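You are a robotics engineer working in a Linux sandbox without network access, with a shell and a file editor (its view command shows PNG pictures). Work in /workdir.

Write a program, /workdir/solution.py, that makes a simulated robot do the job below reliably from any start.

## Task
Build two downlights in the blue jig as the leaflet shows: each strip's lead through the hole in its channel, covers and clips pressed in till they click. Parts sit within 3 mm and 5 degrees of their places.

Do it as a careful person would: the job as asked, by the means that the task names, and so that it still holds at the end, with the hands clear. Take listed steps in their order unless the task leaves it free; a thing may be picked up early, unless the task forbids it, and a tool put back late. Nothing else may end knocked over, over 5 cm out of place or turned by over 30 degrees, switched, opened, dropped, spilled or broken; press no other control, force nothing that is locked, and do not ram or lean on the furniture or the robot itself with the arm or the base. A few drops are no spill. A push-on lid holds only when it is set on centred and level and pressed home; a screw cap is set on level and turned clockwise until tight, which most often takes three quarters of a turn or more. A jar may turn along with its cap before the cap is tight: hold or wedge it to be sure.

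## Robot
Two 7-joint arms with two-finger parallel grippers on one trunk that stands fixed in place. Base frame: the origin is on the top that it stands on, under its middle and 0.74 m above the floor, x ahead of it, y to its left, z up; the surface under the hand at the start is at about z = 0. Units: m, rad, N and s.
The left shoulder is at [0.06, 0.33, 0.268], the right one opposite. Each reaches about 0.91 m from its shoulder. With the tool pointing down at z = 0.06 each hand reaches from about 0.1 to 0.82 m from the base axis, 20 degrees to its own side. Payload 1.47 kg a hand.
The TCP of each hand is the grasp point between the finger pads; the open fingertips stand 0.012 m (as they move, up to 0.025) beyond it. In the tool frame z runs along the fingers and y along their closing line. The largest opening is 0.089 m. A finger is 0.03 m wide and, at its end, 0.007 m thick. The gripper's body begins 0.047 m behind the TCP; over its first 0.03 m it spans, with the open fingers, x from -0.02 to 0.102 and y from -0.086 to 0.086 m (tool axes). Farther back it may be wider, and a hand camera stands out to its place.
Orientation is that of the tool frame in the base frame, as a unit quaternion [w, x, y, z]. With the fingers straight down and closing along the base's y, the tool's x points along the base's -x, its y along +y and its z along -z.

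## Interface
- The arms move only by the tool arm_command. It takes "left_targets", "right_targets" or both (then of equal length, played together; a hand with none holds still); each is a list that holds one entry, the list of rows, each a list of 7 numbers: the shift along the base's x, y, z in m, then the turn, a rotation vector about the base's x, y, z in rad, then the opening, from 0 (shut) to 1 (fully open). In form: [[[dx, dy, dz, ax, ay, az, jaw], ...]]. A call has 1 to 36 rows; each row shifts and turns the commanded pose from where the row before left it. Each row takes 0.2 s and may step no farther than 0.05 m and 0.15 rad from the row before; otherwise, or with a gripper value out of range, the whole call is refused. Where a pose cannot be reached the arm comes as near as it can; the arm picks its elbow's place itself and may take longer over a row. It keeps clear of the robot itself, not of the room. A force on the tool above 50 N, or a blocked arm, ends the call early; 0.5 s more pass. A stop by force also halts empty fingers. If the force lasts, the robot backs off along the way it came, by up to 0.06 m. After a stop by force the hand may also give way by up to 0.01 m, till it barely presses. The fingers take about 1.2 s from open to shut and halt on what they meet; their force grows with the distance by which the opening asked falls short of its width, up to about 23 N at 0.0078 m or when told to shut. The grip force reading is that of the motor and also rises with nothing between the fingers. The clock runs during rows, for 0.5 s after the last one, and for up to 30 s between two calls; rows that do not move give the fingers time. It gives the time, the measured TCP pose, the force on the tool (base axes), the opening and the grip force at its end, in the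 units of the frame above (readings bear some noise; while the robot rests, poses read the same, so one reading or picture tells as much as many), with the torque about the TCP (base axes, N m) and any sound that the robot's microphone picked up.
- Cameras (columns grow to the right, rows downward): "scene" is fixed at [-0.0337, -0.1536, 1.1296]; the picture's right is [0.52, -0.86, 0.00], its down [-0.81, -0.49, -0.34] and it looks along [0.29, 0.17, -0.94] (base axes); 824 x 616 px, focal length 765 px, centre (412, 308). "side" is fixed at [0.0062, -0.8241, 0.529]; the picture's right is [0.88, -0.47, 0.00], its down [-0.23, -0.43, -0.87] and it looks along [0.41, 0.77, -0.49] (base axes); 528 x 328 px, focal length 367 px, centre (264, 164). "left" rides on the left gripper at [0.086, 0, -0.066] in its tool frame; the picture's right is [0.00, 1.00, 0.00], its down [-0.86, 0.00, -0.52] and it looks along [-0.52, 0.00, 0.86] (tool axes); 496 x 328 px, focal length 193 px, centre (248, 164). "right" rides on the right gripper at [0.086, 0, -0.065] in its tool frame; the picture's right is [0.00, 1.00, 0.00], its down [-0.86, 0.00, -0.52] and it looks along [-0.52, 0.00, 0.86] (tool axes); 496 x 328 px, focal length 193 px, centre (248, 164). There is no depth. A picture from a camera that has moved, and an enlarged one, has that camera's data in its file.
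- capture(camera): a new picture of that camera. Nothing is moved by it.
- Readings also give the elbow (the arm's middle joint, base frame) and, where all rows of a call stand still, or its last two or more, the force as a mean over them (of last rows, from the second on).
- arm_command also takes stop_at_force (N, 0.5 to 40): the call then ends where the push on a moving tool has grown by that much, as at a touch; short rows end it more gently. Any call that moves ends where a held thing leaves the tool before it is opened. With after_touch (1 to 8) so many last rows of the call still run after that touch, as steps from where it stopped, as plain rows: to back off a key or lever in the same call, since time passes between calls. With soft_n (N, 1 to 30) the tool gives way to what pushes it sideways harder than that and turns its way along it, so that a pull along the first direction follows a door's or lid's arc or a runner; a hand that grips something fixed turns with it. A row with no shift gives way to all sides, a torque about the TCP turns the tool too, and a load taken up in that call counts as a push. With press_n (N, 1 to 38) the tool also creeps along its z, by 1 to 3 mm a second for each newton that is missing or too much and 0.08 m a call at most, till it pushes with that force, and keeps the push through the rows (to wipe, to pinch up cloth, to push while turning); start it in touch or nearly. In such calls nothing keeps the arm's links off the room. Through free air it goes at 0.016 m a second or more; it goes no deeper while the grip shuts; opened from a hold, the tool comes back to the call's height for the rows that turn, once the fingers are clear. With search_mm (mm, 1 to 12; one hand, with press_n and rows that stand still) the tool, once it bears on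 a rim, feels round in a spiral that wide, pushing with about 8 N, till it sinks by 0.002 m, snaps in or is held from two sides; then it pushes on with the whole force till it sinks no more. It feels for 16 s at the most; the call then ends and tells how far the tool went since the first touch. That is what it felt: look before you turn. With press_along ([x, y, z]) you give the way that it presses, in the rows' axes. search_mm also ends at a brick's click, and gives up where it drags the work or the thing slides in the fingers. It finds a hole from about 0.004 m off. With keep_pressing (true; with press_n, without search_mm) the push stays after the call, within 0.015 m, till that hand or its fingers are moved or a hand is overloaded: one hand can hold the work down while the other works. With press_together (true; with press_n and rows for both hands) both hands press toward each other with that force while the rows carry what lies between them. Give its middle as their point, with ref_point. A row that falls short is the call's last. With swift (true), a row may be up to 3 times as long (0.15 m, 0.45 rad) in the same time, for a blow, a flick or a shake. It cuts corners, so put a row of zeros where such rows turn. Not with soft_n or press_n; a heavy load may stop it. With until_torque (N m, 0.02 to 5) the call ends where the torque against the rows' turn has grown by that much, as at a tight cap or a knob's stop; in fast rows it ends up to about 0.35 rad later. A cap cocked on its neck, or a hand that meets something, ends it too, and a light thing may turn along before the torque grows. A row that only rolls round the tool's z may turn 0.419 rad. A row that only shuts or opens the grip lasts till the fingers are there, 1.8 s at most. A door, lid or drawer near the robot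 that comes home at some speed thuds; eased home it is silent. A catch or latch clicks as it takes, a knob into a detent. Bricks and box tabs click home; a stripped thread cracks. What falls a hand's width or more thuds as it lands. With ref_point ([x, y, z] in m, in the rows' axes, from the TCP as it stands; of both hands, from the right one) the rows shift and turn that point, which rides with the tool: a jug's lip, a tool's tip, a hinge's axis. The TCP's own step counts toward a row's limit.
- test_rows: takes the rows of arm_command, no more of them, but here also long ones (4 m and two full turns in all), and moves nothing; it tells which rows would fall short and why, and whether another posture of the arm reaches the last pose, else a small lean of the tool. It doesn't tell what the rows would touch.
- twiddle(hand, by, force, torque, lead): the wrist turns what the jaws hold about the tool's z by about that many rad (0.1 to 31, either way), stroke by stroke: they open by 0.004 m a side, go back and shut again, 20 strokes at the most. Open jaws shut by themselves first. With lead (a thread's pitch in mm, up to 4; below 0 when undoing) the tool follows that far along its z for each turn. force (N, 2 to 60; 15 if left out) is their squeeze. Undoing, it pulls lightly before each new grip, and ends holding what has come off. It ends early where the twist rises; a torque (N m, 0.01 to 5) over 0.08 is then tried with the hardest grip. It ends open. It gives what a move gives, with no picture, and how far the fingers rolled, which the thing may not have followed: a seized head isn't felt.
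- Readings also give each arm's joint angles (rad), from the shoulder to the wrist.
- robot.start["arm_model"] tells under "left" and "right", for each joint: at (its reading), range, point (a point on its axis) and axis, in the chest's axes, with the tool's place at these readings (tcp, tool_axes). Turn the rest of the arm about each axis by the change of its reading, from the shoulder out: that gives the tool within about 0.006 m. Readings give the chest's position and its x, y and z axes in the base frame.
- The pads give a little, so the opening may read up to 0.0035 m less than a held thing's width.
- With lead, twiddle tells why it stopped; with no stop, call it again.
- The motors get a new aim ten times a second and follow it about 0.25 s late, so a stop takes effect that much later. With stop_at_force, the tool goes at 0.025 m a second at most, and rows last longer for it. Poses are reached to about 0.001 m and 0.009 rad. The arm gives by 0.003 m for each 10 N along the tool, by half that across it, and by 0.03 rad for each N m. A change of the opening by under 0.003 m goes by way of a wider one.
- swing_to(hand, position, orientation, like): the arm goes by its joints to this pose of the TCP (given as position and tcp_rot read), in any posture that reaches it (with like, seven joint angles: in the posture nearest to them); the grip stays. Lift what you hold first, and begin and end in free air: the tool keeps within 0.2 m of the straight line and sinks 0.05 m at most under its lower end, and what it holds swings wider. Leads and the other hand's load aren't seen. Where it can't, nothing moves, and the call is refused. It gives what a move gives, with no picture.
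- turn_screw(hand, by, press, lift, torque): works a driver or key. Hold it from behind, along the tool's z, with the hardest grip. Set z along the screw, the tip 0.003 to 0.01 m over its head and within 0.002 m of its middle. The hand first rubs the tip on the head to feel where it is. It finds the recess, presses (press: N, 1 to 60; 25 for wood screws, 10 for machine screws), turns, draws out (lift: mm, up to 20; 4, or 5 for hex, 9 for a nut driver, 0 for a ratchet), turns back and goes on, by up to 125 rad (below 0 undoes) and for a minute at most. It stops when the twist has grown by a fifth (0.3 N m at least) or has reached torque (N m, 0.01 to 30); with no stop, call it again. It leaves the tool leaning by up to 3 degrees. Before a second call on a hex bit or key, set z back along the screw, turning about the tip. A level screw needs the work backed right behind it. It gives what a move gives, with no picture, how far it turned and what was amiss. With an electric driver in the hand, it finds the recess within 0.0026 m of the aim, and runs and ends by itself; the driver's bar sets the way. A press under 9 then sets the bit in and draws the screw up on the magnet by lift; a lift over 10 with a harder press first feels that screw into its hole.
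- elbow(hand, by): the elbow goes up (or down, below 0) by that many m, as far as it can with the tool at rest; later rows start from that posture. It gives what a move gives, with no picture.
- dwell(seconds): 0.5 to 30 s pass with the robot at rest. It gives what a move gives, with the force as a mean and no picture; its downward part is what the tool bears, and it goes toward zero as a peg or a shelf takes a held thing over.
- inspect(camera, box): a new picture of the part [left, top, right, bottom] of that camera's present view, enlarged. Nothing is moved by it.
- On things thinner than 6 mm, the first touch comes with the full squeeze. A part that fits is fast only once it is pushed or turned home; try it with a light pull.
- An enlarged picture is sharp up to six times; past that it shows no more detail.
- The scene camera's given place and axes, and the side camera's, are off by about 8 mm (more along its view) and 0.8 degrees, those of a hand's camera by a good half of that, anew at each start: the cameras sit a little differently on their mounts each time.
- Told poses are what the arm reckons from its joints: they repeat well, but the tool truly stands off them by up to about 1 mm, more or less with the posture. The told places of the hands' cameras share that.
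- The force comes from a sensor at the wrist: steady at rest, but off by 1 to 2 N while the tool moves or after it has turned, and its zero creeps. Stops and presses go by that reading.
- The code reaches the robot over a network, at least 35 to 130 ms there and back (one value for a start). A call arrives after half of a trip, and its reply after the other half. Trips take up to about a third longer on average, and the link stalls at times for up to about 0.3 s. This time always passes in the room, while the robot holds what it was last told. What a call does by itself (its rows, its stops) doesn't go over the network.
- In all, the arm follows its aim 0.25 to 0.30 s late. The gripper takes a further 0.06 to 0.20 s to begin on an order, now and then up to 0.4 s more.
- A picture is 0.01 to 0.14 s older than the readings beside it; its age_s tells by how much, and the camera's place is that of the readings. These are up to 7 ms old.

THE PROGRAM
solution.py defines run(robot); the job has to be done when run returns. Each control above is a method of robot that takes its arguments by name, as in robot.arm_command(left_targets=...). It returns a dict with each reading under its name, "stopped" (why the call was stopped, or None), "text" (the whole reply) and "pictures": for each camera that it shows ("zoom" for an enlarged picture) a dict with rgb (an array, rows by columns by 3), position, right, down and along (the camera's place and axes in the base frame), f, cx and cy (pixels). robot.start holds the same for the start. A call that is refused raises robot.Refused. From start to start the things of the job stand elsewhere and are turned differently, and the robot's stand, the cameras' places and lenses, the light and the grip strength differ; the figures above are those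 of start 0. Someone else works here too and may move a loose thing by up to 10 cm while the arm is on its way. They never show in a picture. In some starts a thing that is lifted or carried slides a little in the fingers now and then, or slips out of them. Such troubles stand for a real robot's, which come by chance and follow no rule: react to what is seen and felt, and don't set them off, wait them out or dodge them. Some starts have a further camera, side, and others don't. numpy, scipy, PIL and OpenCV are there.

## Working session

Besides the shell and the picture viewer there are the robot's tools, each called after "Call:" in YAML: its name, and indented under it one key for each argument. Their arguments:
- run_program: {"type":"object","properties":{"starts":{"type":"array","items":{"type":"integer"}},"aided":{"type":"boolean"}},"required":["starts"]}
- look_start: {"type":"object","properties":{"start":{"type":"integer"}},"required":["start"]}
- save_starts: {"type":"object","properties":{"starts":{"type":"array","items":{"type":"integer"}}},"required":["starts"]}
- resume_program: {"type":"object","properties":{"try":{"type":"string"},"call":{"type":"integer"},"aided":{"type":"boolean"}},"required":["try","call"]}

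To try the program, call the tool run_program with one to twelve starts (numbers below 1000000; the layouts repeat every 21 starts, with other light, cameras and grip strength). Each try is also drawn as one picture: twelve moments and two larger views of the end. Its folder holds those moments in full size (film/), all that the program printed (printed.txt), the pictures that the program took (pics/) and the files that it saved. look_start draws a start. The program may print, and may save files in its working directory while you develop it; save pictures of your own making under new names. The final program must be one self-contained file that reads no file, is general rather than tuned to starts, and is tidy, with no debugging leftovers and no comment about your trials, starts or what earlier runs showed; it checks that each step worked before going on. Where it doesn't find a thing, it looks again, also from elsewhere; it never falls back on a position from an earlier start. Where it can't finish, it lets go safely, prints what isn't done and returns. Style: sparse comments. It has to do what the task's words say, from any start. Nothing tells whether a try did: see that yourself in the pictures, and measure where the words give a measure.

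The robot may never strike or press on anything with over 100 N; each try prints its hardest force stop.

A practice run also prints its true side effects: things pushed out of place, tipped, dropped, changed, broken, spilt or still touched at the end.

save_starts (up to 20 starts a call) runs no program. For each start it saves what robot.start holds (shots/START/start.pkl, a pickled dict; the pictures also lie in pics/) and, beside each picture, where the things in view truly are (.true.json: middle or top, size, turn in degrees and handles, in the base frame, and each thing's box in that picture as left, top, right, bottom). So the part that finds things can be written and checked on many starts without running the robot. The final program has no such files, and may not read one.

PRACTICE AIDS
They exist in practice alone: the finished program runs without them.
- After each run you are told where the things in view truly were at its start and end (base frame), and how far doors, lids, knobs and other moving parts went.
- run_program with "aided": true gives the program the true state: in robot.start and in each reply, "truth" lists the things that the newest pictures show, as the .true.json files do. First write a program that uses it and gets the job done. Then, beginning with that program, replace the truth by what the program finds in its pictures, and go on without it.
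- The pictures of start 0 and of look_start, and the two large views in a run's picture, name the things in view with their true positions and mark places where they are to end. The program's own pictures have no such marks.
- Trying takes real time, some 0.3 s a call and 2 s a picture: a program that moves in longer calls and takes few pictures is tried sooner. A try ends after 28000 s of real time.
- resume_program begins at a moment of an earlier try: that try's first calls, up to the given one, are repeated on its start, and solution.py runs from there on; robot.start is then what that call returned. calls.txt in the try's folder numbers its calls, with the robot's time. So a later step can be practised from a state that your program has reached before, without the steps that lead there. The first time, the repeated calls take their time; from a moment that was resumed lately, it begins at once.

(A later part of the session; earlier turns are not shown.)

```bash
cd /workdir && cat src/a_math.py src/b_shapes.py
```

```text
"""Builds two twin-channel downlights in the jig: housings, strips, reflectors, covers, clips."""
import itertools
import math

import cv2
import numpy as np

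cv2.setNumThreads(1)

MM = 0.001
DEG = math.pi / 180
HANDS = ("left", "right")
EX, EY, EZ = np.eye(3)


# ---------------------------------------------------------------- poses

def norm(v):
    return math.sqrt(float(np.dot(v, v)))


def unit(v):
    return np.asarray(v, float) / norm(v)


def rot(vector):
    return cv2.Rodrigues(np.asarray(vector, float))[0]


def rotvec(matrix):
    v = 0.5 * np.array([matrix[2, 1] - matrix[1, 2], matrix[0, 2] - matrix[2, 0], matrix[1, 0] - matrix[0, 1]])
    sin, cos = norm(v), (np.trace(matrix) - 1) / 2
    if sin > 1e-4:
        return v * math.atan2(sin, cos) / sin
    return v if cos > 0 else cv2.Rodrigues(np.ascontiguousarray(matrix))[0].ravel()


def pose(position=(0, 0, 0), rotation=None):
    T = np.eye(4)
    T[:3, 3] = position
    if rotation is not None:
        T[:3, :3] = rotation
    return T


def turn(axis, angle):
    return pose(rotation=rot(axis * angle))


def flat(x, y, z, yaw):
    return pose((x, y, z), rot(EZ * yaw))


def inv(T):
    return pose(-T[:3, :3].T @ T[:3, 3], T[:3, :3].T)


def apply(T, points):
    return np.asarray(points) @ T[:3, :3].T + T[:3, 3]


def raised(T, height):
    return pose(EZ * height) @ T


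def yaw_of(T):
    return math.atan2(T[1, 0], T[0, 0])


def tilt_of(T):
    return math.acos(np.clip(T[2, 2], -1, 1))


def apart(A, B):
    return norm(A[:3, 3] - B[:3, 3]), norm(rotvec(A[:3, :3] @ B[:3, :3].T))


def from_quaternion(q):
    v = np.array(q[1:], float)
    return rot(v / max(norm(v), 1e-12) * 2 * math.atan2(norm(v), q[0]))


def to_quaternion(matrix):
    v = rotvec(matrix)
    angle = max(norm(v), 1e-12)
    return [math.cos(angle / 2), *(v / angle * math.sin(angle / 2)).tolist()]


def wrap(angle):
    return (angle + math.pi) % (2 * math.pi) - math.pi


def cross(a, b):
    return a[..., [1, 2, 0]] * b[..., [2, 0, 1]] - a[..., [2, 0, 1]] * b[..., [1, 2, 0]]


HALF_TURN = turn(EZ, math.pi)
FINGERS_DOWN = turn(EY, math.pi)


# ---------------------------------------------------------------- solids

class Boxes:
    """A set of oriented boxes."""

    def __init__(self, centre, axes, half):
        self.centre, self.axes, self.half = centre, axes, half

    @staticmethod
    def of(*spans):
        """Each span is (x0, x1, y0, y1, z0, z1) in millimetres."""
        s = np.array(spans, float).reshape(-1, 3, 2) * MM
        return Boxes(s.mean(2), np.tile(np.eye(3), (len(s), 1, 1)), np.abs(s[..., 1] - s[..., 0]) / 2)

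    @staticmethod
    def join(sets):
        sets = [Boxes.of(), *sets]
        return Boxes(*(np.concatenate([getattr(s, name) for s in sets]) for name in ("centre", "axes", "half")))

    def at(self, T):
        return Boxes(apply(T, self.centre), T[:3, :3] @ self.axes, self.half)

    def grown(self, by):
        return Boxes(self.centre, self.axes, np.maximum(self.half + by, 1e-5))

    def near(self, point, radius):
        keep = self.distances(np.array([point]))[:, 0] < radius
        return Boxes(self.centre[keep], self.axes[keep], self.half[keep])

    def corners(self):
        signs = np.array(list(itertools.product((-1, 1), repeat=3)))
        return (self.centre[:, None] + (signs * self.half[:, None]) @ self.axes.transpose(0, 2, 1)).reshape(-1, 3)

    def reach(self):
        return (np.abs(self.axes) @ self.half[..., None])[..., 0]

    def lowest(self):
        return float((self.centre - self.reach())[:, 2].min())

    def distances(self, points):
        out = np.maximum(np.abs((points - self.centre[:, None]) @ self.axes) - self.half[:, None], 0)
        return np.sqrt((out * out).sum(2))

    def gap(self, other, enough=0.02):
        """A lower bound of the distance between two sets; negative where they overlap."""
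        offset = other.centre - self.centre[:, None]
        i, j = np.nonzero((np.abs(offset) - self.reach()[:, None] - other.reach()).max(2) < enough)
        if not len(i):
            return enough
        a, b = self.axes[i].transpose(0, 2, 1), other.axes[j].transpose(0, 2, 1)
        lines = np.concatenate([a, b, cross(a[:, :, None], b[:, None]).reshape(-1, 9, 3) + 1e-9], 1)
        lines /= np.linalg.norm(lines, axis=2, keepdims=True)
        gaps = (np.abs(lines @ offset[i, j, :, None]) - np.abs(lines @ self.axes[i]) @ self.half[i, :, None]
                - np.abs(lines @ other.axes[j]) @ other.half[j, :, None])
        return min(enough, float(gaps.max(1).min()))

    def hide(self, eye, points):
        """Which of the points are hidden from the eye."""
        origin = (eye - self.centre[:, None]) @ self.axes
        slope = 1 / ((points - eye) @ self.axes + 1e-12)
        middle, spread = -origin * slope, self.half[:, None] * np.abs(slope)
        low, high = middle - spread, middle + spread
        enter = np.maximum(np.maximum(low[..., 0], low[..., 1]), low[..., 2])
        leave = np.minimum(np.minimum(high[..., 0], high[..., 1]), high[..., 2])
        return ((enter < leave) & (enter < 1) & (enter > 0)).any(0)


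def ring(x0, x1, y0, y1, z):
    return np.array([[x0, y0, z], [x1, y0, z], [x1, y1, z], [x0, y1, z]], float)


def block(x0, x1, y0, y1, z0, z1, radius=0):
    corners = np.vstack([ring(x0, x1, y0, y1, z0), ring(x0, x1, y0, y1, z1)])
    if not radius:
        return corners
    bulge = np.array([unit(d) for d in itertools.product((0, 1), repeat=3) if any(d)]) - 1
    return (corners[:, None] + np.sign(corners - corners.mean(0))[:, None] * bulge * radius).reshape(-1, 3)


def disc(x, y, z, radius):
    return np.array([[x + radius * math.cos(a), y + radius * math.sin(a), z] for a in np.arange(12) * 30 * DEG])


BRIGHT = np.array([1, 1, 1]) / 3
YELLOW = np.array([0.5, 0.5, -1])
RED = np.array([1, -0.7, -0.3])
GREEN = np.array([-0.6, 1, -0.2])
SIDES = (-1, 1)


class Shape:
    """Solids for clearance, and convex outlines: (corners, the colour that is stronger inside, facing)."""

    def __init__(self, name, boxes, outlines=()):
        self.name, self.boxes = name, boxes
        self.outlines = [(np.array(corners) * MM, colour, facing) for corners, colour, facing in outlines]
        self.corners = boxes.corners()
        self.radius = float(np.linalg.norm(self.corners, axis=1).max())
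        self.core = boxes.grown(-0.7 * MM)


def jig_shape():
    spans, outlines = [(-84.5, 84.5, -130.5, 130.5, 0, 10)], []
    profile = ((0, 30), (7.3, 30), (7.3, 41.3), (3.5, 41.3), (0, 36.1))
    for nest, i in itertools.product((-65, 65), SIDES):
        spans.append((i * 35, i * 67, nest - 46, nest + 46, 10, 30))
        spans.append((i * 72.5, i * 81, nest * 1.81, nest * 1.94, 10, 12))
        for j in SIDES:
            spans.append((i * 60.5, i * 67.8, nest + j * 18, nest + j * 38, 30, 41.3))
            spans.append((i * 38, i * 60, nest + j * 39.5, nest + j * 46.8, 30, 41.3))
            outlines.append([(i * (60.6 + u), nest + j * y, z) for u, z in profile for y in (18.1, 37.9)])
            outlines.append([(i * x, nest + j * (39.6 + u), z) for u, z in profile for x in (38, 59.8)])
    return Shape("jig", Boxes.of(*spans), [(corners, YELLOW, None) for corners in outlines])


def leaflet_shape():
    slope = turn(EY, -LEAFLET_SLOPE)
    face = apply(slope, ring(0, 310, -215, 215, 0))
    boxes = Boxes.join([Boxes.of((0, 312, -217, 217, -12, 2)).at(slope), Boxes.of((90, 270, -217, 217, 0, 120))])
    return Shape("leaflet", boxes, [(face, BRIGHT, None)])


LEAFLET_SLOPE = 55 * DEG
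JIG = jig_shape()
LEAFLET = leaflet_shape()
HOLDER = Shape("clip holder", Boxes.of((-23.2, 23.2, -90, 90, 0, 18)), [(block(-23.2, 23.2, -90, 90, 0, 18), RED, None)])
RACK = Shape(
    "rack",
    Boxes.of((-62, 62, -97, 97, 0, 8), *[(s * 43, s * 62, -97, 97, 8, 56) for s in SIDES]),
    [(block(s * 44, s * 61.3, -96.6, 96.6, 0, 55.3), -GREEN, None) for s in SIDES]
    + [(block(-61.3, 61.3, -96.6, 96.6, 0, 7), -GREEN, None)])
HOUSING = Shape(
    "housing",
    Boxes.of((-62, 62, -41, 41, 0, 24), (-61, 61, -10, 10, 24, 48),
             *[span for s in SIDES for span in (
                 (-70.5, 70.5, s * 42, s * 52, 44, 48), (s * 61, s * 70.5, -52, 52, 44, 48),
                 (-65, 65, s * 42, s * 45, 20, 44), (s * 61, s * 65, -45, 45, 20, 44),
                 (s * 76.5, s * 87.5, -10.5, 10.5, 8, 20), (s * 60, s * 77, -8, 8, 8, 12))]),
    [(ring(-70.5, 70.5, -52, 52, 48), BRIGHT, EZ)] + [(ring(-61, 61, s * 10, s * 42, 48), -BRIGHT, EZ) for s in SIDES])
STRIP = Shape(
    "strip",
    Boxes.of((-56, 56, -7.5, 7.5, -1.6, 0), (-1.6, 1.6, -1.6, 1.6, -28, -1.6), (-3.5, 3.5, -2.5, 2.5, -39.6, -28)),
    [(ring(-56, 56, -7.5, 7.5, 0), BRIGHT, EZ), (block(-3.5, 3.5, -2.5, 2.5, -39.4, -28), -BRIGHT, None),
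     (np.vstack([disc(0, 0, -26, 1.6)[::2], disc(0, 0, -3, 1.6)[::2]]), -BRIGHT, None)]
    + [(ring(x - 2, x + 2, -2, 2, 0.6), YELLOW, EZ) for x in 18.7 * (np.arange(6) - 2.5)])
REFLECTOR = Shape(
    "reflector",
    Boxes.of((-56, 56, -8, 8, -21, -19),
             *[span for s in SIDES for span in (
                 (-60.5, 60.5, s * 13.5, s * 15.5, -12, 0), (s * 58.5, s * 60.5, -15.5, 15.5, -12, 0),
                 (-58, 58, s * 8, s * 12, -17, -12))]),
    [(ring(-60.5, 60.5, -15.5, 15.5, 0), BRIGHT, EZ), (ring(-58.5, 58.5, -13.5, 13.5, 0), -BRIGHT, EZ)])
COVER = Shape(
    "cover",
    Boxes.of((-63.5, 63.5, -18.5, 18.5, -8, 0), (-57.5, 57.5, -12.5, 12.5, -14, -8)),
    [(block(-63.5, 63.5, -18.5, 18.5, -8, 0, 2), BRIGHT, None)])
CLIP = Shape(
    "clip",
    Boxes.of((-2.5, 2.5, -10, 10, 4.5, 17.5), (-4.5, 4.5, -10, 10, -6.4, 3), (-1.2, 1.2, -5.7, 5.7, -17.4, -6.4)),
    [(block(-2.5, 2.5, -10, 10, 4.6, 17.5, 2), RED, None), (block(-1.2, 1.2, -5.7, 5.7, -17.3, -6.4), None, None),
     (block(-4.5, 4.5, -10, 10, -6.4, -5.3), None, None)])


class Thing:
    def __init__(self, shape, T):
        self.shape, self.T = shape, T

    @property
    def position(self):
        return self.T[:3, 3]

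    @property
    def boxes(self):
        return self.shape.boxes.at(self.T)


# ---------------------------------------------------------------- the robot's build

FULL_OPENING = 0.0889


def fingertip(opening):
    """How far the fingertips stand beyond the TCP; the fingers swing on 55 mm links."""
    return math.sqrt(0.055 ** 2 - (opening / 2 - 0.009) ** 2) - 0.0299


def finger_boxes(opening, inner=None):
    """The fingers; with inner, all that they sweep between the two openings."""
    y, tip = opening / 2 / MM, fingertip(opening) / MM
    y0 = y if inner is None else inner / 2 / MM
    return Boxes.of(*[span for s in SIDES for span in (
        (-16, 16, s * y0, s * (y + 6.7), tip - 42, tip), (-8.5, 8.5, s * y0, s * (y + 13.7), tip - 42, tip - 7.5))])


def palm_boxes(opening):
    y, tip = opening / 2 / MM, fingertip(opening) / MM
    return Boxes.of(
        (-20, 20, -48, 48, -77, -47), (-38, 38, -52, 52, -150, -77),
        (72, 122, -19, 19, -112, -57), (30, 108, -10, 10, -175, -95),
        *[span for s in SIDES for span in (
            (-15, 15, s * (y + 1), s * (y + 22), tip - 54, tip - 40),
            (-15, 15, s * 10, s * max(y + 40, 55), tip - 105, tip - 52))])


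STAND = Boxes.join([
    Boxes.of((-48, 48, -48, 48, 0, 100), (-110, 85, -30, 30, 95, 135)),
    Boxes.of((-22, 22, -22, 22, 0, 900)).at(pose((0.005, 0, 0.13), rot(EY * -17 * DEG)))])
ARM_FOOT = Boxes.join(
    Boxes.of((-63, 63, -26, 26, 0, 12), (-46, 46, -19, 19, 12, 150), (-58, 58, -24, 24, 150, 220)).at(turn(EZ, a * DEG))
    for a in (0, 45, 90, 135))


class Chain:
    """Kinematics of one arm."""

    def __init__(self, start, hand):
        model = start["arm_model"][hand]
        chest = pose(start["chest position"], rot(rotvec(np.array(start["chest axes"]).T)))
        self.at = np.array(model["at"])
        margin = np.array([0.15, 0.1, 0.15, 0.06, 0.15, 0.12, 0.2])
        self.low, self.high = np.array(model["range"]).T + [margin, -margin]
        self.points = apply(chest, model["point"])
        self.axes = np.array([unit(chest[:3, :3] @ a) for a in model["axis"]])
        u, _, v = np.linalg.svd(np.array(model["tool_axes"]).T)
        self.tool = chest @ pose(model["tcp"], u @ v)
        self.shoulder = self.points[0]

    def forward(self, q):
        R, t = np.eye(3), np.zeros(3)
        points, axes = np.empty((7, 3)), np.empty((7, 3))
        for i, change in enumerate(q - self.at):
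            points[i], axes[i] = R @ self.points[i] + t, R @ self.axes[i]
            R = R @ rot(self.axes[i] * change)
            t = points[i] - R @ self.points[i]
        return pose(t, R) @ self.tool, points, axes

    def solve(self, goal, q, swivel=None):
        """Joint angles for a tool pose, from q on; swivel is the wished roll of the upper arm."""
        q = np.clip(q, self.low, self.high)
        last = math.inf
        for i in range(30):
            T, points, axes = self.forward(q)
            error = np.concatenate([goal[:3, 3] - T[:3, 3], 0.3 * rotvec(goal[:3, :3] @ T[:3, :3].T)])
            pull = np.zeros(7)
            if swivel is not None and i < 5:
                pull[2] = swivel - q[2]
            elif norm(error) < 5e-4:
                return q
            elif i > 7 and norm(error) > 0.93 * last:
                break
            last = norm(error)
            J = np.vstack([cross(axes, T[:3, 3] - points).T, 0.3 * axes.T])
            for _ in range(2):
                step = pull + J.T @ np.linalg.solve(J @ J.T + 2e-4 * np.eye(6), error - J @ pull)
                stuck = ((q <= self.low) & (step < 0)) | ((q >= self.high) & (step > 0))
                if not stuck.any():
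                    break
                J[:, stuck] = 0
            q = np.clip(q + step * min(1, 0.6 / (np.abs(step).max() + 1e-9)), self.low, self.high)
        return None

    def postures(self, goal):
        """Postures that reach a tool pose, the plain elbow-up one first."""
        wrist = goal[:3, 3] - 0.247 * goal[:3, 2] - self.shoulder
        if norm(wrist) > 0.715:
            return
        bearing = math.atan2(wrist[1], wrist[0]) * self.axes[0, 2]
        for swivel, roll in ((0, 0), (0, 1.3), (0, -1.3), (0.8, 0), (-0.8, 0), (0, 2.7), (0, -2.7)):
            q = np.array([bearing - swivel, -0.3, swivel, 2.3, roll, 1.1 if abs(roll) < 2 else -0.9, 0])
            T, _, axes = self.forward(q)
            M = T[:3, :3].T @ goal[:3, :3]
            q[6] = math.atan2(M[1, 0] - M[0, 1], M[0, 0] + M[1, 1]) * (axes[6] @ T[:3, 2])
            q = self.solve(goal, q, swivel)
            if q is not None and q[3] > 0.65:
                yield q

    def body(self, q):
        """The tool's pose, and spheres (centres, radii) round the links from the shoulder out."""
        T, p, a = self.forward(q)
        upper, fore = p[2] - p[1], a[4] * np.sign(a[4] @ (p[3] - p[4]))
        shoulder, elbow, wrist = a[[1, 3, 5]] * [[1], [-1], [-1]] * self.axes[0, 2]
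        spheres = [(p[1], 0.064), (p[1] + 0.09 * shoulder, 0.064), (p[1] + 0.09 * shoulder + 0.3 * upper, 0.058),
                   (p[1] + 0.5 * upper + 0.03 * shoulder, 0.064), (p[1] + 0.75 * upper, 0.056),
                   (p[3], 0.058), (p[3] + 0.08 * elbow, 0.058), (p[4] + 0.29 * fore + 0.07 * elbow, 0.058),
                   (p[4] + 0.25 * fore + 0.01 * elbow, 0.056), (p[4] + 0.17 * fore, 0.052),
                   (p[4] + 0.11 * fore + 0.04 * wrist, 0.046), (p[4] + 0.05 * fore + 0.06 * wrist, 0.038),
                   (p[4] + 0.04 * wrist, 0.046), (p[4] - 0.005 * wrist, 0.05)]
        spheres += [(T[:3, 3] - back * T[:3, 2], 0.046) for back in (0.26, 0.215, 0.17)]
        return T, np.array([s[0] for s in spheres]), np.array([s[1] for s in spheres])
```

```bash
cd /workdir && cat src/c_vision.py && cat dev/collect1.py
```

```text
# ---------------------------------------------------------------- pictures and outline fitting

class Picture:
    """One picture with its camera's pose, and the gripper's solids that stand in its way."""

    def __init__(self, shot, correction, screen):
        self.rgb = np.ascontiguousarray(shot["rgb"], np.uint8)
        self.f, self.middle = shot["f"], np.array([shot["cx"], shot["cy"]]) - 0.5
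        self.size = np.array(self.rgb.shape[1::-1])
        self.told = camera_pose(shot)
        self.T = self.told @ correction
        self.screen = screen

    @property
    def eye(self):
        return self.T[:3, 3]

    def local(self, points):
        return (points - self.eye) @ self.T[:3, :3]

    def project(self, points):
        c = self.local(points)
        return c[..., :2] * (self.f / np.maximum(c[..., 2:], 0.005)) + self.middle

    def frames(self, uv, border=2):
        return ((uv >= border) & (uv < self.size - 1 - border)).all(-1)

    def shows(self, points):
        points = np.reshape(points, (-1, 3))
        return self.frames(self.project(points)) & ~self.screen.hide(self.eye, points)

    def rays(self, uv):
        d = (np.asarray(uv) - self.middle) / self.f @ self.T[:3, :2].T + self.T[:3, 2]
        return d / np.linalg.norm(d, axis=-1, keepdims=True)

    def smooth(self):
        return cv2.GaussianBlur(self.rgb.astype(np.float32), (0, 0), 0.7)


def camera_pose(shot):
    u, _, v = np.linalg.svd(np.array([shot["right"], shot["down"], shot["along"]]).T)
    return pose(shot["position"], u @ v)


def sample(image, uv):
    uv = np.asarray(uv, np.float32)
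    return cv2.remap(image, uv[..., 0], uv[..., 1], cv2.INTER_LINEAR, borderMode=cv2.BORDER_REPLICATE)


def outline_points(shape, T, picture, screen):
    """Visible points along a shape's outlines, with their outward normals in the picture and their outline."""
    ends, owner = [], []
    for index, (corners, _, facing) in enumerate(shape.outlines):
        world = apply(T, corners)
        if facing is not None and T[:3, :3] @ facing @ unit(picture.eye - world[0]) < 0.15:
            continue
        hull = cv2.convexHull(picture.project(world).astype(np.float32), returnPoints=False).ravel().tolist()
        ends.append(world[[hull, hull[1:] + hull[:1]]])
        owner += [index] * len(hull)
    if not ends:
        return np.empty((0, 3)), np.empty((0, 2)), np.empty(0, int)
    a, b = np.concatenate(ends, 1)
    run = picture.project(b) - picture.project(a)
    length = np.linalg.norm(run, axis=1) + 1e-9
    count = np.minimum(length / 6 + 0.65, 40).astype(int)
    edge = np.repeat(np.arange(len(a)), count)
    share = (np.arange(len(edge)) - (np.cumsum(count) - count)[edge] + 0.5) / count[edge]
    points = a[edge] + share[:, None] * (b - a)[edge]
    keep = picture.frames(picture.project(points), 3)
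    keep[keep] = ~Boxes.join([screen, shape.core.at(T)]).hide(picture.eye, points[keep])
    edge = edge[keep]
    return points[keep], (run[:, ::-1] * [1, -1] / length[:, None])[edge], np.array(owner)[edge]


def nearest_edges(image, uv, normals, colours, reach):
    """Offset along each normal to the best edge within reach pixels, and that edge's contrast."""
    step = 0.5 if reach < 6 else 1.0
    lag = int(1 / step)
    count = int(reach / step) + 1 + lag
    offsets = np.arange(-count, count + 1) * step
    line = uv[:, None] + offsets[:, None] * normals[:, None]
    aside = 1.2 * normals[:, None, ::-1] * [1, -1]
    profile = (sample(image, line + aside) + sample(image, line - aside)) / 2
    drop = profile[:, :-2 * lag] - profile[:, 2 * lag:]
    contrast = (drop @ colours[:, :, None])[..., 0]
    any_colour = ~colours.any(1)
    contrast[any_colour] = np.abs(drop[any_colour] @ BRIGHT) + 2 * np.abs(drop[any_colour] @ RED)
    offsets = offsets[lag + 1:-lag - 1]
    before, here, after = contrast[:, :-2], contrast[:, 1:-1], contrast[:, 2:]
    peaks = np.maximum(here, 0) * ((here >= before) & (here > after))
    best = np.arange(len(uv)), np.argmax(peaks * np.exp(-0.7 * (offsets / reach) ** 2), 1)
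    shift = 0.5 * (before - after)[best] / np.minimum((before - 2 * here + after)[best], -1e-3)
    return offsets[best[1]] + step * np.clip(shift, -1, 1), peaks[best]


class Fit:
    """A fitted pose; support is the share of the visible outline that lies on an edge."""

    def __init__(self, T, hits, owners):
        self.T, self.hits, self.owners = T, hits, owners
        self.support = float(hits.sum() / max(len(hits), 25))

    def share(self, outlines):
        chosen = self.hits[np.isin(self.owners, outlines)]
        return float(chosen.mean()) if len(chosen) else 0.0


def spread(shift, angle):
    """Standard deviations of a pose along and about its own axes, from millimetres and degrees."""
    return np.concatenate([np.ones(3) * shift * MM, np.ones(3) * angle * DEG])


LOOSE = spread(20, 20)
STANDING = spread((20, 20, 0.02), (0.02, 0.02, 20))


def fit_pose(shape, guess, pictures, doubt=LOOSE, reach=0.005, others=Boxes.of(), slack=0.0):
    """Moves a guessed pose till the shape's outlines lie on the pictures' edges."""
    colours = np.array([np.zeros(3) if c is None else c for _, c, _ in shape.outlines], np.float32)
    views = []
    for picture in pictures:
        if picture.frames(picture.project(apply(guess, shape.corners))).any():
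            scale = picture.f / norm(picture.eye - guess[:3, 3])
            screen = Boxes.join([picture.screen, others.near(guess[:3, 3], shape.radius + 0.06)])
            views.append((picture, picture.smooth(), screen, scale))
    T, glare = guess.copy(), 0.2
    stiffness = np.append(1 / doubt, 1 / 0.15) ** 2
    hits, owners = [], []
    for shrink in (1, 0.7, 0.45, 0.25, 0.12, 0, 0):
        off = inv(guess) @ T
        H, g = np.diag(stiffness), -stiffness * np.concatenate([off[:3, 3], rotvec(off[:3, :3]), [glare - 0.2]])
        hits, owners = [], []
        for picture, image, screen, scale in views:
            points, normals, owner = outline_points(shape, T, picture, screen)
            if not len(points):
                continue
            pixels = max(reach * shrink * scale, 2.5 + slack * scale)
            miss, contrast = nearest_edges(image, picture.project(points), normals, colours[owner], pixels)
            c = picture.local(points)
            across = np.column_stack([normals, -(normals * c[:, :2]).sum(1) / c[:, 2]]) * (picture.f / c[:, 2:])
            across = across @ picture.T[:3, :3].T @ T[:3, :3]
            J = np.column_stack([across, cross(apply(inv(T), points), across), colours[owner].sum(1)])
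            miss = miss - glare * J[:, 6]
            trust = np.clip((contrast - 2) / 10, 0, 1)
            step = np.zeros(7)
            for _ in range(3):
                weight = trust / (1 + ((miss - J @ step) / (0.3 * pixels)) ** 2) ** 2
                own = (J.T * weight) @ J
                step = np.linalg.solve(own + np.diag(stiffness + 0.05 * np.diag(own)), (J.T * weight) @ miss)
            H += own
            g += (J.T * weight) @ miss
            hits.append((contrast > 5) & (np.abs(miss) < 1 + slack * scale))
            owners.append(owner)
        step = np.linalg.solve(H, g)
        T, glare = T @ pose(step[:3], rot(step[3:6])), glare + step[6]
    return Fit(T, np.concatenate([np.empty(0, bool), *hits]), np.concatenate([np.empty(0, int), *owners]))


class Plan:
    """A grid over the bench, on which pictures are laid out as seen from straight above."""

    def __init__(self, low, high, cell):
        self.low, self.cell = np.array(low[:2], float), cell
        self.size = tuple(np.maximum(np.ceil((np.array(high[:2]) - self.low) / cell), 1).astype(int).tolist())

    def view(self, picture, height=0.0, image=None):
        steps = np.array([EX * self.cell, EY * self.cell, [*self.low, height] - picture.eye])
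        lens = np.array([[picture.f, 0, picture.middle[0]], [0, picture.f, picture.middle[1]], [0, 0, 1]])
        return cv2.warpPerspective(picture.rgb if image is None else image, lens @ (steps @ picture.T[:3, :3]).T,
                                   self.size, flags=cv2.INTER_LINEAR | cv2.WARP_INVERSE_MAP)

    def place(self, cells):
        return self.low + np.asarray(cells) * self.cell

    def cells(self, points):
        return (np.asarray(points)[..., :2] - self.low) / self.cell

    def rectangle(self, contour):
        """Middle, length, width and direction of the least rectangle round a contour."""
        middle, (a, b), angle = cv2.minAreaRect(contour)
        if a < b:
            a, b, angle = b, a, angle + 90
        return self.place(middle), a * self.cell, b * self.cell, angle * DEG


def tidy_mask(mask, close=0, drop=0):
    mask = mask.astype(np.uint8)
    for operation, size in ((cv2.MORPH_CLOSE, close), (cv2.MORPH_OPEN, drop)):
        if size:
            mask = cv2.morphologyEx(mask, operation, cv2.getStructuringElement(cv2.MORPH_ELLIPSE, (size, size)))
    return mask


def blobs(mask):
    return sorted(cv2.findContours(mask, cv2.RETR_EXTERNAL, cv2.CHAIN_APPROX_SIMPLE)[0], key=cv2.contourArea)[::-1]


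def spot_jig(picture):
    """The jig's rough pose from the pattern of its yellow guides, and how well that pattern matched."""
    plan = Plan((0, -0.5), (0.7, 0.6), 0.002)
    r, g, b = cv2.split(cv2.blur(plan.view(picture, 0.037), (3, 3)).astype(np.float32))
    yellow = np.clip((np.minimum(r, g) - b) / (g + 20) * 4 - 1, 0, 1)
    blue = cv2.blur(((b > 1.05 * g) & (b > 1.3 * r)).astype(np.float32), (60, 90)) > 0.3
    guides = np.array([corners.mean(0) for corners, _, _ in JIG.outlines])
    padded, best = np.pad(cv2.GaussianBlur(yellow, (0, 0), 1.5), 70), (None, 0.0)
    for yaw in np.arange(-45, 46) * DEG:
        spots = np.round(apply(turn(EZ, yaw), guides)[:, :2] / plan.cell).astype(int) + 70
        match = sum(padded[v:v + plan.size[1], u:u + plan.size[0]] for u, v in spots) * blue / len(spots)
        _, score, _, cell = cv2.minMaxLoc(match)
        if score > best[1]:
            best = flat(*plan.place(cell), 0, yaw), score
    return best


def solve_mount(told, seen):
    """The camera's true place on its mount, and the jig's pose, from the jig as seen from several poses."""
    marks = ring(-60, 60, -100, 100, 36) * MM
    first = told[0] @ seen[0]

    def unpack(x):
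        return pose(x[:3], rot(x[3:6])), flat(*x[6:8], 0, x[8])

    def misses(x):
        mount, jig = unpack(x)
        return np.ravel([apply(t @ mount @ s, marks) - apply(jig, marks) for t, s in zip(told, seen)])

    x = np.array([0, 0, 0, 0, 0, 0, *first[:2, 3], yaw_of(first)])
    for _ in range(4):
        J = np.column_stack([(misses(x + d) - misses(x)) / 1e-5 for d in np.eye(9) * 1e-5])
        x -= np.linalg.lstsq(J, misses(x), rcond=None)[0]
    return *unpack(x), float(np.abs(misses(x)).max())
"""Builds two twin-channel downlights in the jig: housings, strips, reflectors, covers, clips."""
import itertools
import math

import cv2
import numpy as np

cv2.setNumThreads(1)

MM = 0.001
DEG = math.pi / 180
HANDS = ("left", "right")
EX, EY, EZ = np.eye(3)


# ---------------------------------------------------------------- poses

def norm(v):
    return math.sqrt(float(np.dot(v, v)))


def unit(v):
    return np.asarray(v, float) / norm(v)


def rot(vector):
    return cv2.Rodrigues(np.asarray(vector, float))[0]


def rotvec(matrix):
    v = 0.5 * np.array([matrix[2, 1] - matrix[1, 2], matrix[0, 2] - matrix[2, 0], matrix[1, 0] - matrix[0, 1]])
    sin, cos = norm(v), (np.trace(matrix) - 1) / 2
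    if sin > 1e-4:
        return v * math.atan2(sin, cos) / sin
    return v if cos > 0 else cv2.Rodrigues(np.ascontiguousarray(matrix))[0].ravel()


def pose(position=(0, 0, 0), rotation=None):
    T = np.eye(4)
    T[:3, 3] = position
    if rotation is not None:
        T[:3, :3] = rotation
    return T


def turn(axis, angle):
    return pose(rotation=rot(axis * angle))


def flat(x, y, z, yaw):
    return pose((x, y, z), rot(EZ * yaw))


def inv(T):
    return pose(-T[:3, :3].T @ T[:3, 3], T[:3, :3].T)


def apply(T, points):
    return np.asarray(points) @ T[:3, :3].T + T[:3, 3]


def raised(T, height):
    return pose(EZ * height) @ T


def yaw_of(T):
    return math.atan2(T[1, 0], T[0, 0])


def tilt_of(T):
    return math.acos(np.clip(T[2, 2], -1, 1))


def apart(A, B):
    return norm(A[:3, 3] - B[:3, 3]), norm(rotvec(A[:3, :3] @ B[:3, :3].T))


def from_quaternion(q):
    v = np.array(q[1:], float)
    return rot(v / max(norm(v), 1e-12) * 2 * math.atan2(norm(v), q[0]))


def to_quaternion(matrix):
    v = rotvec(matrix)
    angle = max(norm(v), 1e-12)
    return [math.cos(angle / 2), *(v / angle * math.sin(angle / 2)).tolist()]


def wrap(angle):
    return (angle + math.pi) % (2 * math.pi) - math.pi


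def cross(a, b):
    return a[..., [1, 2, 0]] * b[..., [2, 0, 1]] - a[..., [2, 0, 1]] * b[..., [1, 2, 0]]


HALF_TURN = turn(EZ, math.pi)
FINGERS_DOWN = turn(EY, math.pi)

class Chain:
    def __init__(self, start, hand):
        model = start["arm_model"][hand]
        chest = pose(start["chest position"], np.array(start["chest axes"]).T)
        self.at = np.array(model["at"])
        self.low, self.high = np.array(model["range"]).T
        self.points = apply(chest, model["point"])
        self.axes = np.array([unit(chest[:3, :3] @ a) for a in model["axis"]])
        self.tool = chest @ pose(model["tcp"], rot(rotvec(np.array(model["tool_axes"]).T)))
        self.shoulder = self.points[0]

    def forward(self, q):
        R, t = np.eye(3), np.zeros(3)
        points, axes = np.empty((7, 3)), np.empty((7, 3))
        for i, change in enumerate(q - self.at):
            points[i], axes[i] = R @ self.points[i] + t, R @ self.axes[i]
            R = R @ rot(self.axes[i] * change)
            t = points[i] - R @ self.points[i]
        return pose(t, R) @ self.tool, points, axes

    def solve(self, goal, q, upright=0.0, steps=30):
        q = np.array(q, float)
        for i in range(steps):
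            T, points, axes = self.forward(q)
            error = np.r_[goal[:3, 3] - T[:3, 3], 0.3 * rotvec(goal[:3, :3] @ T[:3, :3].T)]
            if norm(error) < 3e-4 and (not upright or i > 8):
                q[::2] = wrap(q[::2])
                return q
            J = np.vstack([cross(axes, T[:3, 3] - points).T, 0.3 * axes.T])
            pull = np.zeros(7); pull[2] = -upright * q[2] * (i < 8)
            step = pull + J.T @ np.linalg.solve(J @ J.T + 1e-4 * np.eye(6), error - J @ pull)
            q += step * min(1, 0.6 / np.abs(step).max())
        return None

    def seed(self, goal):
        wrist = goal[:3, 3] - 0.247 * goal[:3, 2] - self.shoulder
        q = np.array([math.atan2(wrist[1], wrist[0]) * self.axes[0, 2], -0.2, 0, 2.1, 0, 1.24, 0])
        T, _, axes = self.forward(q)
        M = T[:3, :3].T @ goal[:3, :3]
        q[6] = math.atan2(M[1, 0] - M[0, 1], M[0, 0] + M[1, 1]) * (axes[6] @ T[:3, 2])
        return q

import time, pickle
A=np.array
MOUNT=pose([0.0865,0,-0.0655],np.array([[0,1,0],[-0.8557,0,-0.5175],[-0.5175,0,0.8557]]).T)
< truncated lines 378-687 >
...) + 1e-9)), self.low, self.high)
        return None

    def postures(self, goal):
        """Postures that reach a tool pose, the plain elbow-up one first."""
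        wrist = goal[:3, 3] - 0.247 * goal[:3, 2] - self.shoulder
        if norm(wrist) > 0.715:
            return
        bearing = math.atan2(wrist[1], wrist[0]) * self.axes[0, 2]
        for swivel, roll in ((0, 0), (0, 1.3), (0, -1.3), (0.8, 0), (-0.8, 0), (0, 2.7), (0, -2.7)):
            q = np.array([bearing - swivel, -0.3, swivel, 2.3, roll, 1.1 if abs(roll) < 2 else -0.9, 0])
            T, _, axes = self.forward(q)
            M = T[:3, :3].T @ goal[:3, :3]
            q[6] = math.atan2(M[1, 0] - M[0, 1], M[0, 0] + M[1, 1]) * (axes[6] @ T[:3, 2])
            q = self.solve(goal, q, swivel)
            if q is not None and q[3] > 0.65:
                yield q

    def body(self, q):
        """The tool's pose, and spheres (centres, radii) round the links from the shoulder out."""
        T, p, a = self.forward(q)
        upper, fore = p[2] - p[1], a[4] * np.sign(a[4] @ (p[3] - p[4]))
        shoulder, elbow, wrist = a[[1, 3, 5]] * [[1], [-1], [-1]] * self.axes[0, 2]
        spheres = [(p[1], 0.064), (p[1] + 0.09 * shoulder, 0.064), (p[1] + 0.09 * shoulder + 0.3 * upper, 0.058),
                   (p[1] + 0.5 * upper + 0.03 * shoulder, 0.064), (p[1] + 0.75 * upper, 0.056),
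                   (p[3], 0.058), (p[3] + 0.08 * elbow, 0.058), (p[4] + 0.29 * fore + 0.07 * elbow, 0.058),
                   (p[4] + 0.25 * fore + 0.01 * elbow, 0.056), (p[4] + 0.17 * fore, 0.052),
                   (p[4] + 0.11 * fore + 0.04 * wrist, 0.046), (p[4] + 0.05 * fore + 0.06 * wrist, 0.038),
                   (p[4] + 0.04 * wrist, 0.046), (p[4] - 0.005 * wrist, 0.05)]
        spheres += [(T[:3, 3] - back * T[:3, 2], 0.046) for back in (0.26, 0.215, 0.17)]
        return T, np.array([s[0] for s in spheres]), np.array([s[1] for s in spheres])


# ---------------------------------------------------------------- pictures and outline fitting

class Picture:
    """One picture with its camera's pose, and the gripper's solids that stand in its way."""

    def __init__(self, shot, correction, screen):
        self.rgb = np.ascontiguousarray(shot["rgb"], np.uint8)
        self.f, self.middle = shot["f"], np.array([shot["cx"], shot["cy"]]) - 0.5
        self.size = np.array(self.rgb.shape[1::-1])
        self.told = camera_pose(shot)
        self.T = self.told @ correction
        self.screen = screen

    @property
    def eye(self):
        return self.T[:3, 3]

    def local(self, points):
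        return (points - self.eye) @ self.T[:3, :3]

    def project(self, points):
        c = self.local(points)
        return c[..., :2] * (self.f / np.maximum(c[..., 2:], 0.005)) + self.middle

    def frames(self, uv, border=2):
        return ((uv >= border) & (uv < self.size - 1 - border)).all(-1)

    def shows(self, points):
        points = np.reshape(points, (-1, 3))
        return self.frames(self.project(points)) & ~self.screen.hide(self.eye, points)

    def rays(self, uv):
        d = (np.asarray(uv) - self.middle) / self.f @ self.T[:3, :2].T + self.T[:3, 2]
        return d / np.linalg.norm(d, axis=-1, keepdims=True)

    def smooth(self):
        return cv2.GaussianBlur(self.rgb.astype(np.float32), (0, 0), 0.7)


def camera_pose(shot):
    u, _, v = np.linalg.svd(np.array([shot["right"], shot["down"], shot["along"]]).T)
    return pose(shot["position"], u @ v)


def sample(image, uv):
    uv = np.asarray(uv, np.float32)
    return cv2.remap(image, uv[..., 0], uv[..., 1], cv2.INTER_LINEAR, borderMode=cv2.BORDER_REPLICATE)


def outline_points(shape, T, picture, screen):
    """Visible points along a shape's outlines, with their outward normals in the picture and their outline."""
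    ends, owner = [], []
    for index, (corners, _, facing) in enumerate(shape.outlines):
        world = apply(T, corners)
        if facing is not None and T[:3, :3] @ facing @ unit(picture.eye - world[0]) < 0.15:
            continue
        hull = cv2.convexHull(picture.project(world).astype(np.float32), returnPoints=False).ravel().tolist()
        ends.append(world[[hull, hull[1:] + hull[:1]]])
        owner += [index] * len(hull)
    if not ends:
        return np.empty((0, 3)), np.empty((0, 2)), np.empty(0, int)
    a, b = np.concatenate(ends, 1)
    run = picture.project(b) - picture.project(a)
    length = np.linalg.norm(run, axis=1) + 1e-9
    count = np.minimum(length / 6 + 0.65, 40).astype(int)
    edge = np.repeat(np.arange(len(a)), count)
    share = (np.arange(len(edge)) - (np.cumsum(count) - count)[edge] + 0.5) / count[edge]
    points = a[edge] + share[:, None] * (b - a)[edge]
    keep = picture.frames(picture.project(points), 3)
    keep[keep] = ~Boxes.join([screen, shape.core.at(T)]).hide(picture.eye, points[keep])
    edge = edge[keep]
    return points[keep], (run[:, ::-1] * [1, -1] / length[:, None])[edge], np.array(owner)[edge]


def nearest_edges(image, uv, normals, colours, reach):
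    """Offset along each normal to the best edge within reach pixels, and that edge's contrast."""
    step = 0.5 if reach < 6 else 1.0
    lag = int(1 / step)
    count = int(reach / step) + 1 + lag
    offsets = np.arange(-count, count + 1) * step
    line = uv[:, None] + offsets[:, None] * normals[:, None]
    aside = 1.2 * normals[:, None, ::-1] * [1, -1]
    profile = (sample(image, line + aside) + sample(image, line - aside)) / 2
    drop = profile[:, :-2 * lag] - profile[:, 2 * lag:]
    contrast = (drop @ colours[:, :, None])[..., 0]
    any_colour = ~colours.any(1)
    contrast[any_colour] = np.abs(drop[any_colour] @ BRIGHT) + 2 * np.abs(drop[any_colour] @ RED)
    offsets = offsets[lag + 1:-lag - 1]
    before, here, after = contrast[:, :-2], contrast[:, 1:-1], contrast[:, 2:]
    peaks = np.maximum(here, 0) * ((here >= before) & (here > after))
    best = np.arange(len(uv)), np.argmax(peaks * np.exp(-0.7 * (offsets / reach) ** 2), 1)
    shift = 0.5 * (before - after)[best] / np.minimum((before - 2 * here + after)[best], -1e-3)
    return offsets[best[1]] + step * np.clip(shift, -1, 1), peaks[best]


class Fit:
    """A fitted pose; support is the share of the visible outline that lies on an edge."""

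    def __init__(self, T, hits, owners):
        self.T, self.hits, self.owners = T, hits, owners
        self.support = float(hits.sum() / max(len(hits), 25))

    def share(self, outlines):
        chosen = self.hits[np.isin(self.owners, outlines)]
        return float(chosen.mean()) if len(chosen) else 0.0


def spread(shift, angle):
    """Standard deviations of a pose along and about its own axes, from millimetres and degrees."""
    return np.concatenate([np.ones(3) * shift * MM, np.ones(3) * angle * DEG])


LOOSE = spread(20, 20)
STANDING = spread((20, 20, 0.02), (0.02, 0.02, 20))


def fit_pose(shape, guess, pictures, doubt=LOOSE, reach=0.005, others=Boxes.of(), slack=0.0):
    """Moves a guessed pose till the shape's outlines lie on the pictures' edges."""
    colours = np.array([np.zeros(3) if c is None else c for _, c, _ in shape.outlines], np.float32)
    views = []
    for picture in pictures:
        if picture.frames(picture.project(apply(guess, shape.corners))).any():
            scale = picture.f / norm(picture.eye - guess[:3, 3])
            screen = Boxes.join([picture.screen, others.near(guess[:3, 3], shape.radius + 0.06)])
            views.append((picture, picture.smooth(), screen, scale))
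    T, glare = guess.copy(), 0.2
    stiffness = np.append(1 / doubt, 1 / 0.15) ** 2
    hits, owners = [], []
    for shrink in (1, 0.7, 0.45, 0.25, 0.12, 0, 0):
        off = inv(guess) @ T
        H, g = np.diag(stiffness), -stiffness * np.concatenate([off[:3, 3], rotvec(off[:3, :3]), [glare - 0.2]])
        hits, owners = [], []
        for picture, image, screen, scale in views:
            points, normals, owner = outline_points(shape, T, picture, screen)
            if not len(points):
                continue
            pixels = max(reach * shrink * scale, 2.5 + slack * scale)
            miss, contrast = nearest_edges(image, picture.project(points), normals, colours[owner], pixels)
            c = picture.local(points)
            across = np.column_stack([normals, -(normals * c[:, :2]).sum(1) / c[:, 2]]) * (picture.f / c[:, 2:])
            across = across @ picture.T[:3, :3].T @ T[:3, :3]
            J = np.column_stack([across, cross(apply(inv(T), points), across), colours[owner].sum(1)])
            miss = miss - glare * J[:, 6]
            trust = np.clip((contrast - 2) / 10, 0, 1)
            step = np.zeros(7)
            for _ in range(3):
                weight = trust / (1 + ((miss - J @ step) / (0.3 * pixels)) ** 2) ** 2
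                own = (J.T * weight) @ J
                step = np.linalg.solve(own + np.diag(stiffness + 0.05 * np.diag(own)), (J.T * weight) @ miss)
            H += own
            g += (J.T * weight) @ miss
            hits.append((contrast > 5) & (np.abs(miss) < 1 + slack * scale))
            owners.append(owner)
        step = np.linalg.solve(H, g)
        T, glare = T @ pose(step[:3], rot(step[3:6])), glare + step[6]
    return Fit(T, np.concatenate([np.empty(0, bool), *hits]), np.concatenate([np.empty(0, int), *owners]))


class Plan:
    """A grid over the bench, on which pictures are laid out as seen from straight above."""

    def __init__(self, low, high, cell):
        self.low, self.cell = np.array(low[:2], float), cell
        self.size = tuple(np.maximum(np.ceil((np.array(high[:2]) - self.low) / cell), 1).astype(int).tolist())

    def view(self, picture, height=0.0, image=None):
        steps = np.array([EX * self.cell, EY * self.cell, [*self.low, height] - picture.eye])
        lens = np.array([[picture.f, 0, picture.middle[0]], [0, picture.f, picture.middle[1]], [0, 0, 1]])
        return cv2.warpPerspective(picture.rgb if image is None else image, lens @ (steps @ picture.T[:3, :3]).T,
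                                   self.size, flags=cv2.INTER_LINEAR | cv2.WARP_INVERSE_MAP)

    def place(self, cells):
        return self.low + np.asarray(cells) * self.cell

    def cells(self, points):
        return (np.asarray(points)[..., :2] - self.low) / self.cell

    def rectangle(self, contour):
        """Middle, length, width and direction of the least rectangle round a contour."""
        middle, (a, b), angle = cv2.minAreaRect(contour)
        if a < b:
            a, b, angle = b, a, angle + 90
        return self.place(middle), a * self.cell, b * self.cell, angle * DEG


def tidy_mask(mask, close=0, drop=0):
    mask = mask.astype(np.uint8)
    for operation, size in ((cv2.MORPH_CLOSE, close), (cv2.MORPH_OPEN, drop)):
        if size:
            mask = cv2.morphologyEx(mask, operation, cv2.getStructuringElement(cv2.MORPH_ELLIPSE, (size, size)))
    return mask


def blobs(mask):
    return sorted(cv2.findContours(mask, cv2.RETR_EXTERNAL, cv2.CHAIN_APPROX_SIMPLE)[0], key=cv2.contourArea)[::-1]


def spot_jig(picture):
    """The jig's rough pose from the pattern of its yellow guides, and how well that pattern matched."""
    plan = Plan((0, -0.5), (0.7, 0.6), 0.002)
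    r, g, b = cv2.split(cv2.blur(plan.view(picture, 0.037), (3, 3)).astype(np.float32))
    yellow = np.clip((np.minimum(r, g) - b) / (g + 20) * 4 - 1, 0, 1)
    blue = cv2.blur(((b > 1.05 * g) & (b > 1.3 * r)).astype(np.float32), (60, 90)) > 0.3
    guides = np.array([corners.mean(0) for corners, _, _ in JIG.outlines])
    padded, best = np.pad(cv2.GaussianBlur(yellow, (0, 0), 1.5), 70), (None, 0.0)
    for yaw in np.arange(-45, 46) * DEG:
        spots = np.round(apply(turn(EZ, yaw), guides)[:, :2] / plan.cell).astype(int) + 70
        match = sum(padded[v:v + plan.size[1], u:u + plan.size[0]] for u, v in spots) * blue / len(spots)
        _, score, _, cell = cv2.minMaxLoc(match)
        if score > best[1]:
            best = flat(*plan.place(cell), 0, yaw), score
    return best


def solve_mount(told, seen):
    """The camera's true place on its mount, and the jig's pose, from the jig as seen from several poses."""
    marks = ring(-60, 60, -100, 100, 36) * MM
    first = told[0] @ seen[0]

    def unpack(x):
        return pose(x[:3], rot(x[3:6])), flat(*x[6:8], 0, x[8])

    def misses(x):
        mount, jig = unpack(x)
        return np.ravel([apply(t @ mount @ s, marks) - apply(jig, marks) for t, s in zip(told, seen)])

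    x = np.array([0, 0, 0, 0, 0, 0, *first[:2, 3], yaw_of(first)])
    for _ in range(4):
        J = np.column_stack([(misses(x + d) - misses(x)) / 1e-5 for d in np.eye(9) * 1e-5])
        x -= np.linalg.lstsq(J, misses(x), rcond=None)[0]
    return *unpack(x), float(np.abs(misses(x)).max())
def down(x,y,z,az): return flat(x,y,z,az*DEG+math.pi)@FINGERS_DOWN
def run(robot):
    t0=time.time(); g=Rig(robot); data=[]
    def swing(h,T):
        for q in g.ch[h].postures(T):
            try: g.last=robot.swing_to(hand=h,position=T[:3,3].tolist(),orientation=to_quaternion(T[:3,:3]),like=q.tolist())
            except robot.Refused as e: log('REFUSED',np.round(q,2),e); continue
            g.cmd[h]=T; g.rep('swing',h,T); return True
        return False
    def shots(h,tag,boxes):
        g.last=robot.dwell(seconds=0.5)
        for b in boxes:
            r=robot.inspect(camera=h,box=b) if b else robot.capture(camera=h)
            data.append(dict(tag=tag,hand=h,shot=list(r['pictures'].values())[0],tool=g.pose(h),truth=r.get('truth'),q={k:g.last[k+'_joint angles'] for k in HANDS}))
        return data[-1]['shot']
    def cam(t,az,el,dist): return flat(*t,az*DEG)@turn(EY,el*DEG)@pose([0,0,dist],np.array([[0,-1,0],[-1,0,0],[0,0,-1.]]).T)@inv(MOUNT)
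    S={'left':1,'right':-1}
    park={h:down(0.33,0.46*S[h],0.36,20*S[h]) for h in HANDS}
    for h in ('right','left'):
        if not swing(h,park[h]): print('no park')
    swing('left',cam([0.32,0.12,0],-30,0,0.38))
    J,sc=spot_jig(Picture(shots('left','wide',[None]),np.eye(4),Boxes.of())); log(J,sc)
    for h in HANDS:
        s=S[h]
        for az,el,dist,side,fwd in ((60,31,.24,0,0),(0,10,.26,.13,0),(0,10,.26,-.13,0),(-60,31,.36,0,.08),(-125,31,.22,0,.03),(-150,20,.33,0,.04)):
            az=az*s; t=apply(flat(*J[:3,3],az*DEG),[fwd,side*s,.03])
            if swing(h,cam(t,az,el,dist)):
                c=apply(inv(g.pose(h)@MOUNT)@J,ring(-75,75,-120,120,36)*MM); uv=c[:,:2]/c[:,2:]*192.9+[248,164]
                shots(h,'cal',[[*np.maximum(uv.min(0),0).tolist(),*np.minimum(uv.max(0),[496,328]).tolist()]])
        pts=[(.25,.1),(.3,.33),(.22,.54),(.5,.54),(.5,.32),(.5,.1)] if h=='left' else [(.24,-.1),(.31,-.3),(.22,-.52),(.5,-.42),(.5,-.14)]
        for x,y in pts:
            az=math.atan2(y-.33*s,x-.06)/DEG
            if swing(h,cam([x,y,0],az*0.5,0,0.38)): shots(h,'survey',[[0,0,248,164],[248,0,496,164],[0,164,248,328],[248,164,496,328]])
        swing(h,park[h])
    pickle.dump(data,open('data.pkl','wb'))
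    print('REAL',round(time.time()-t0),len(data))
```

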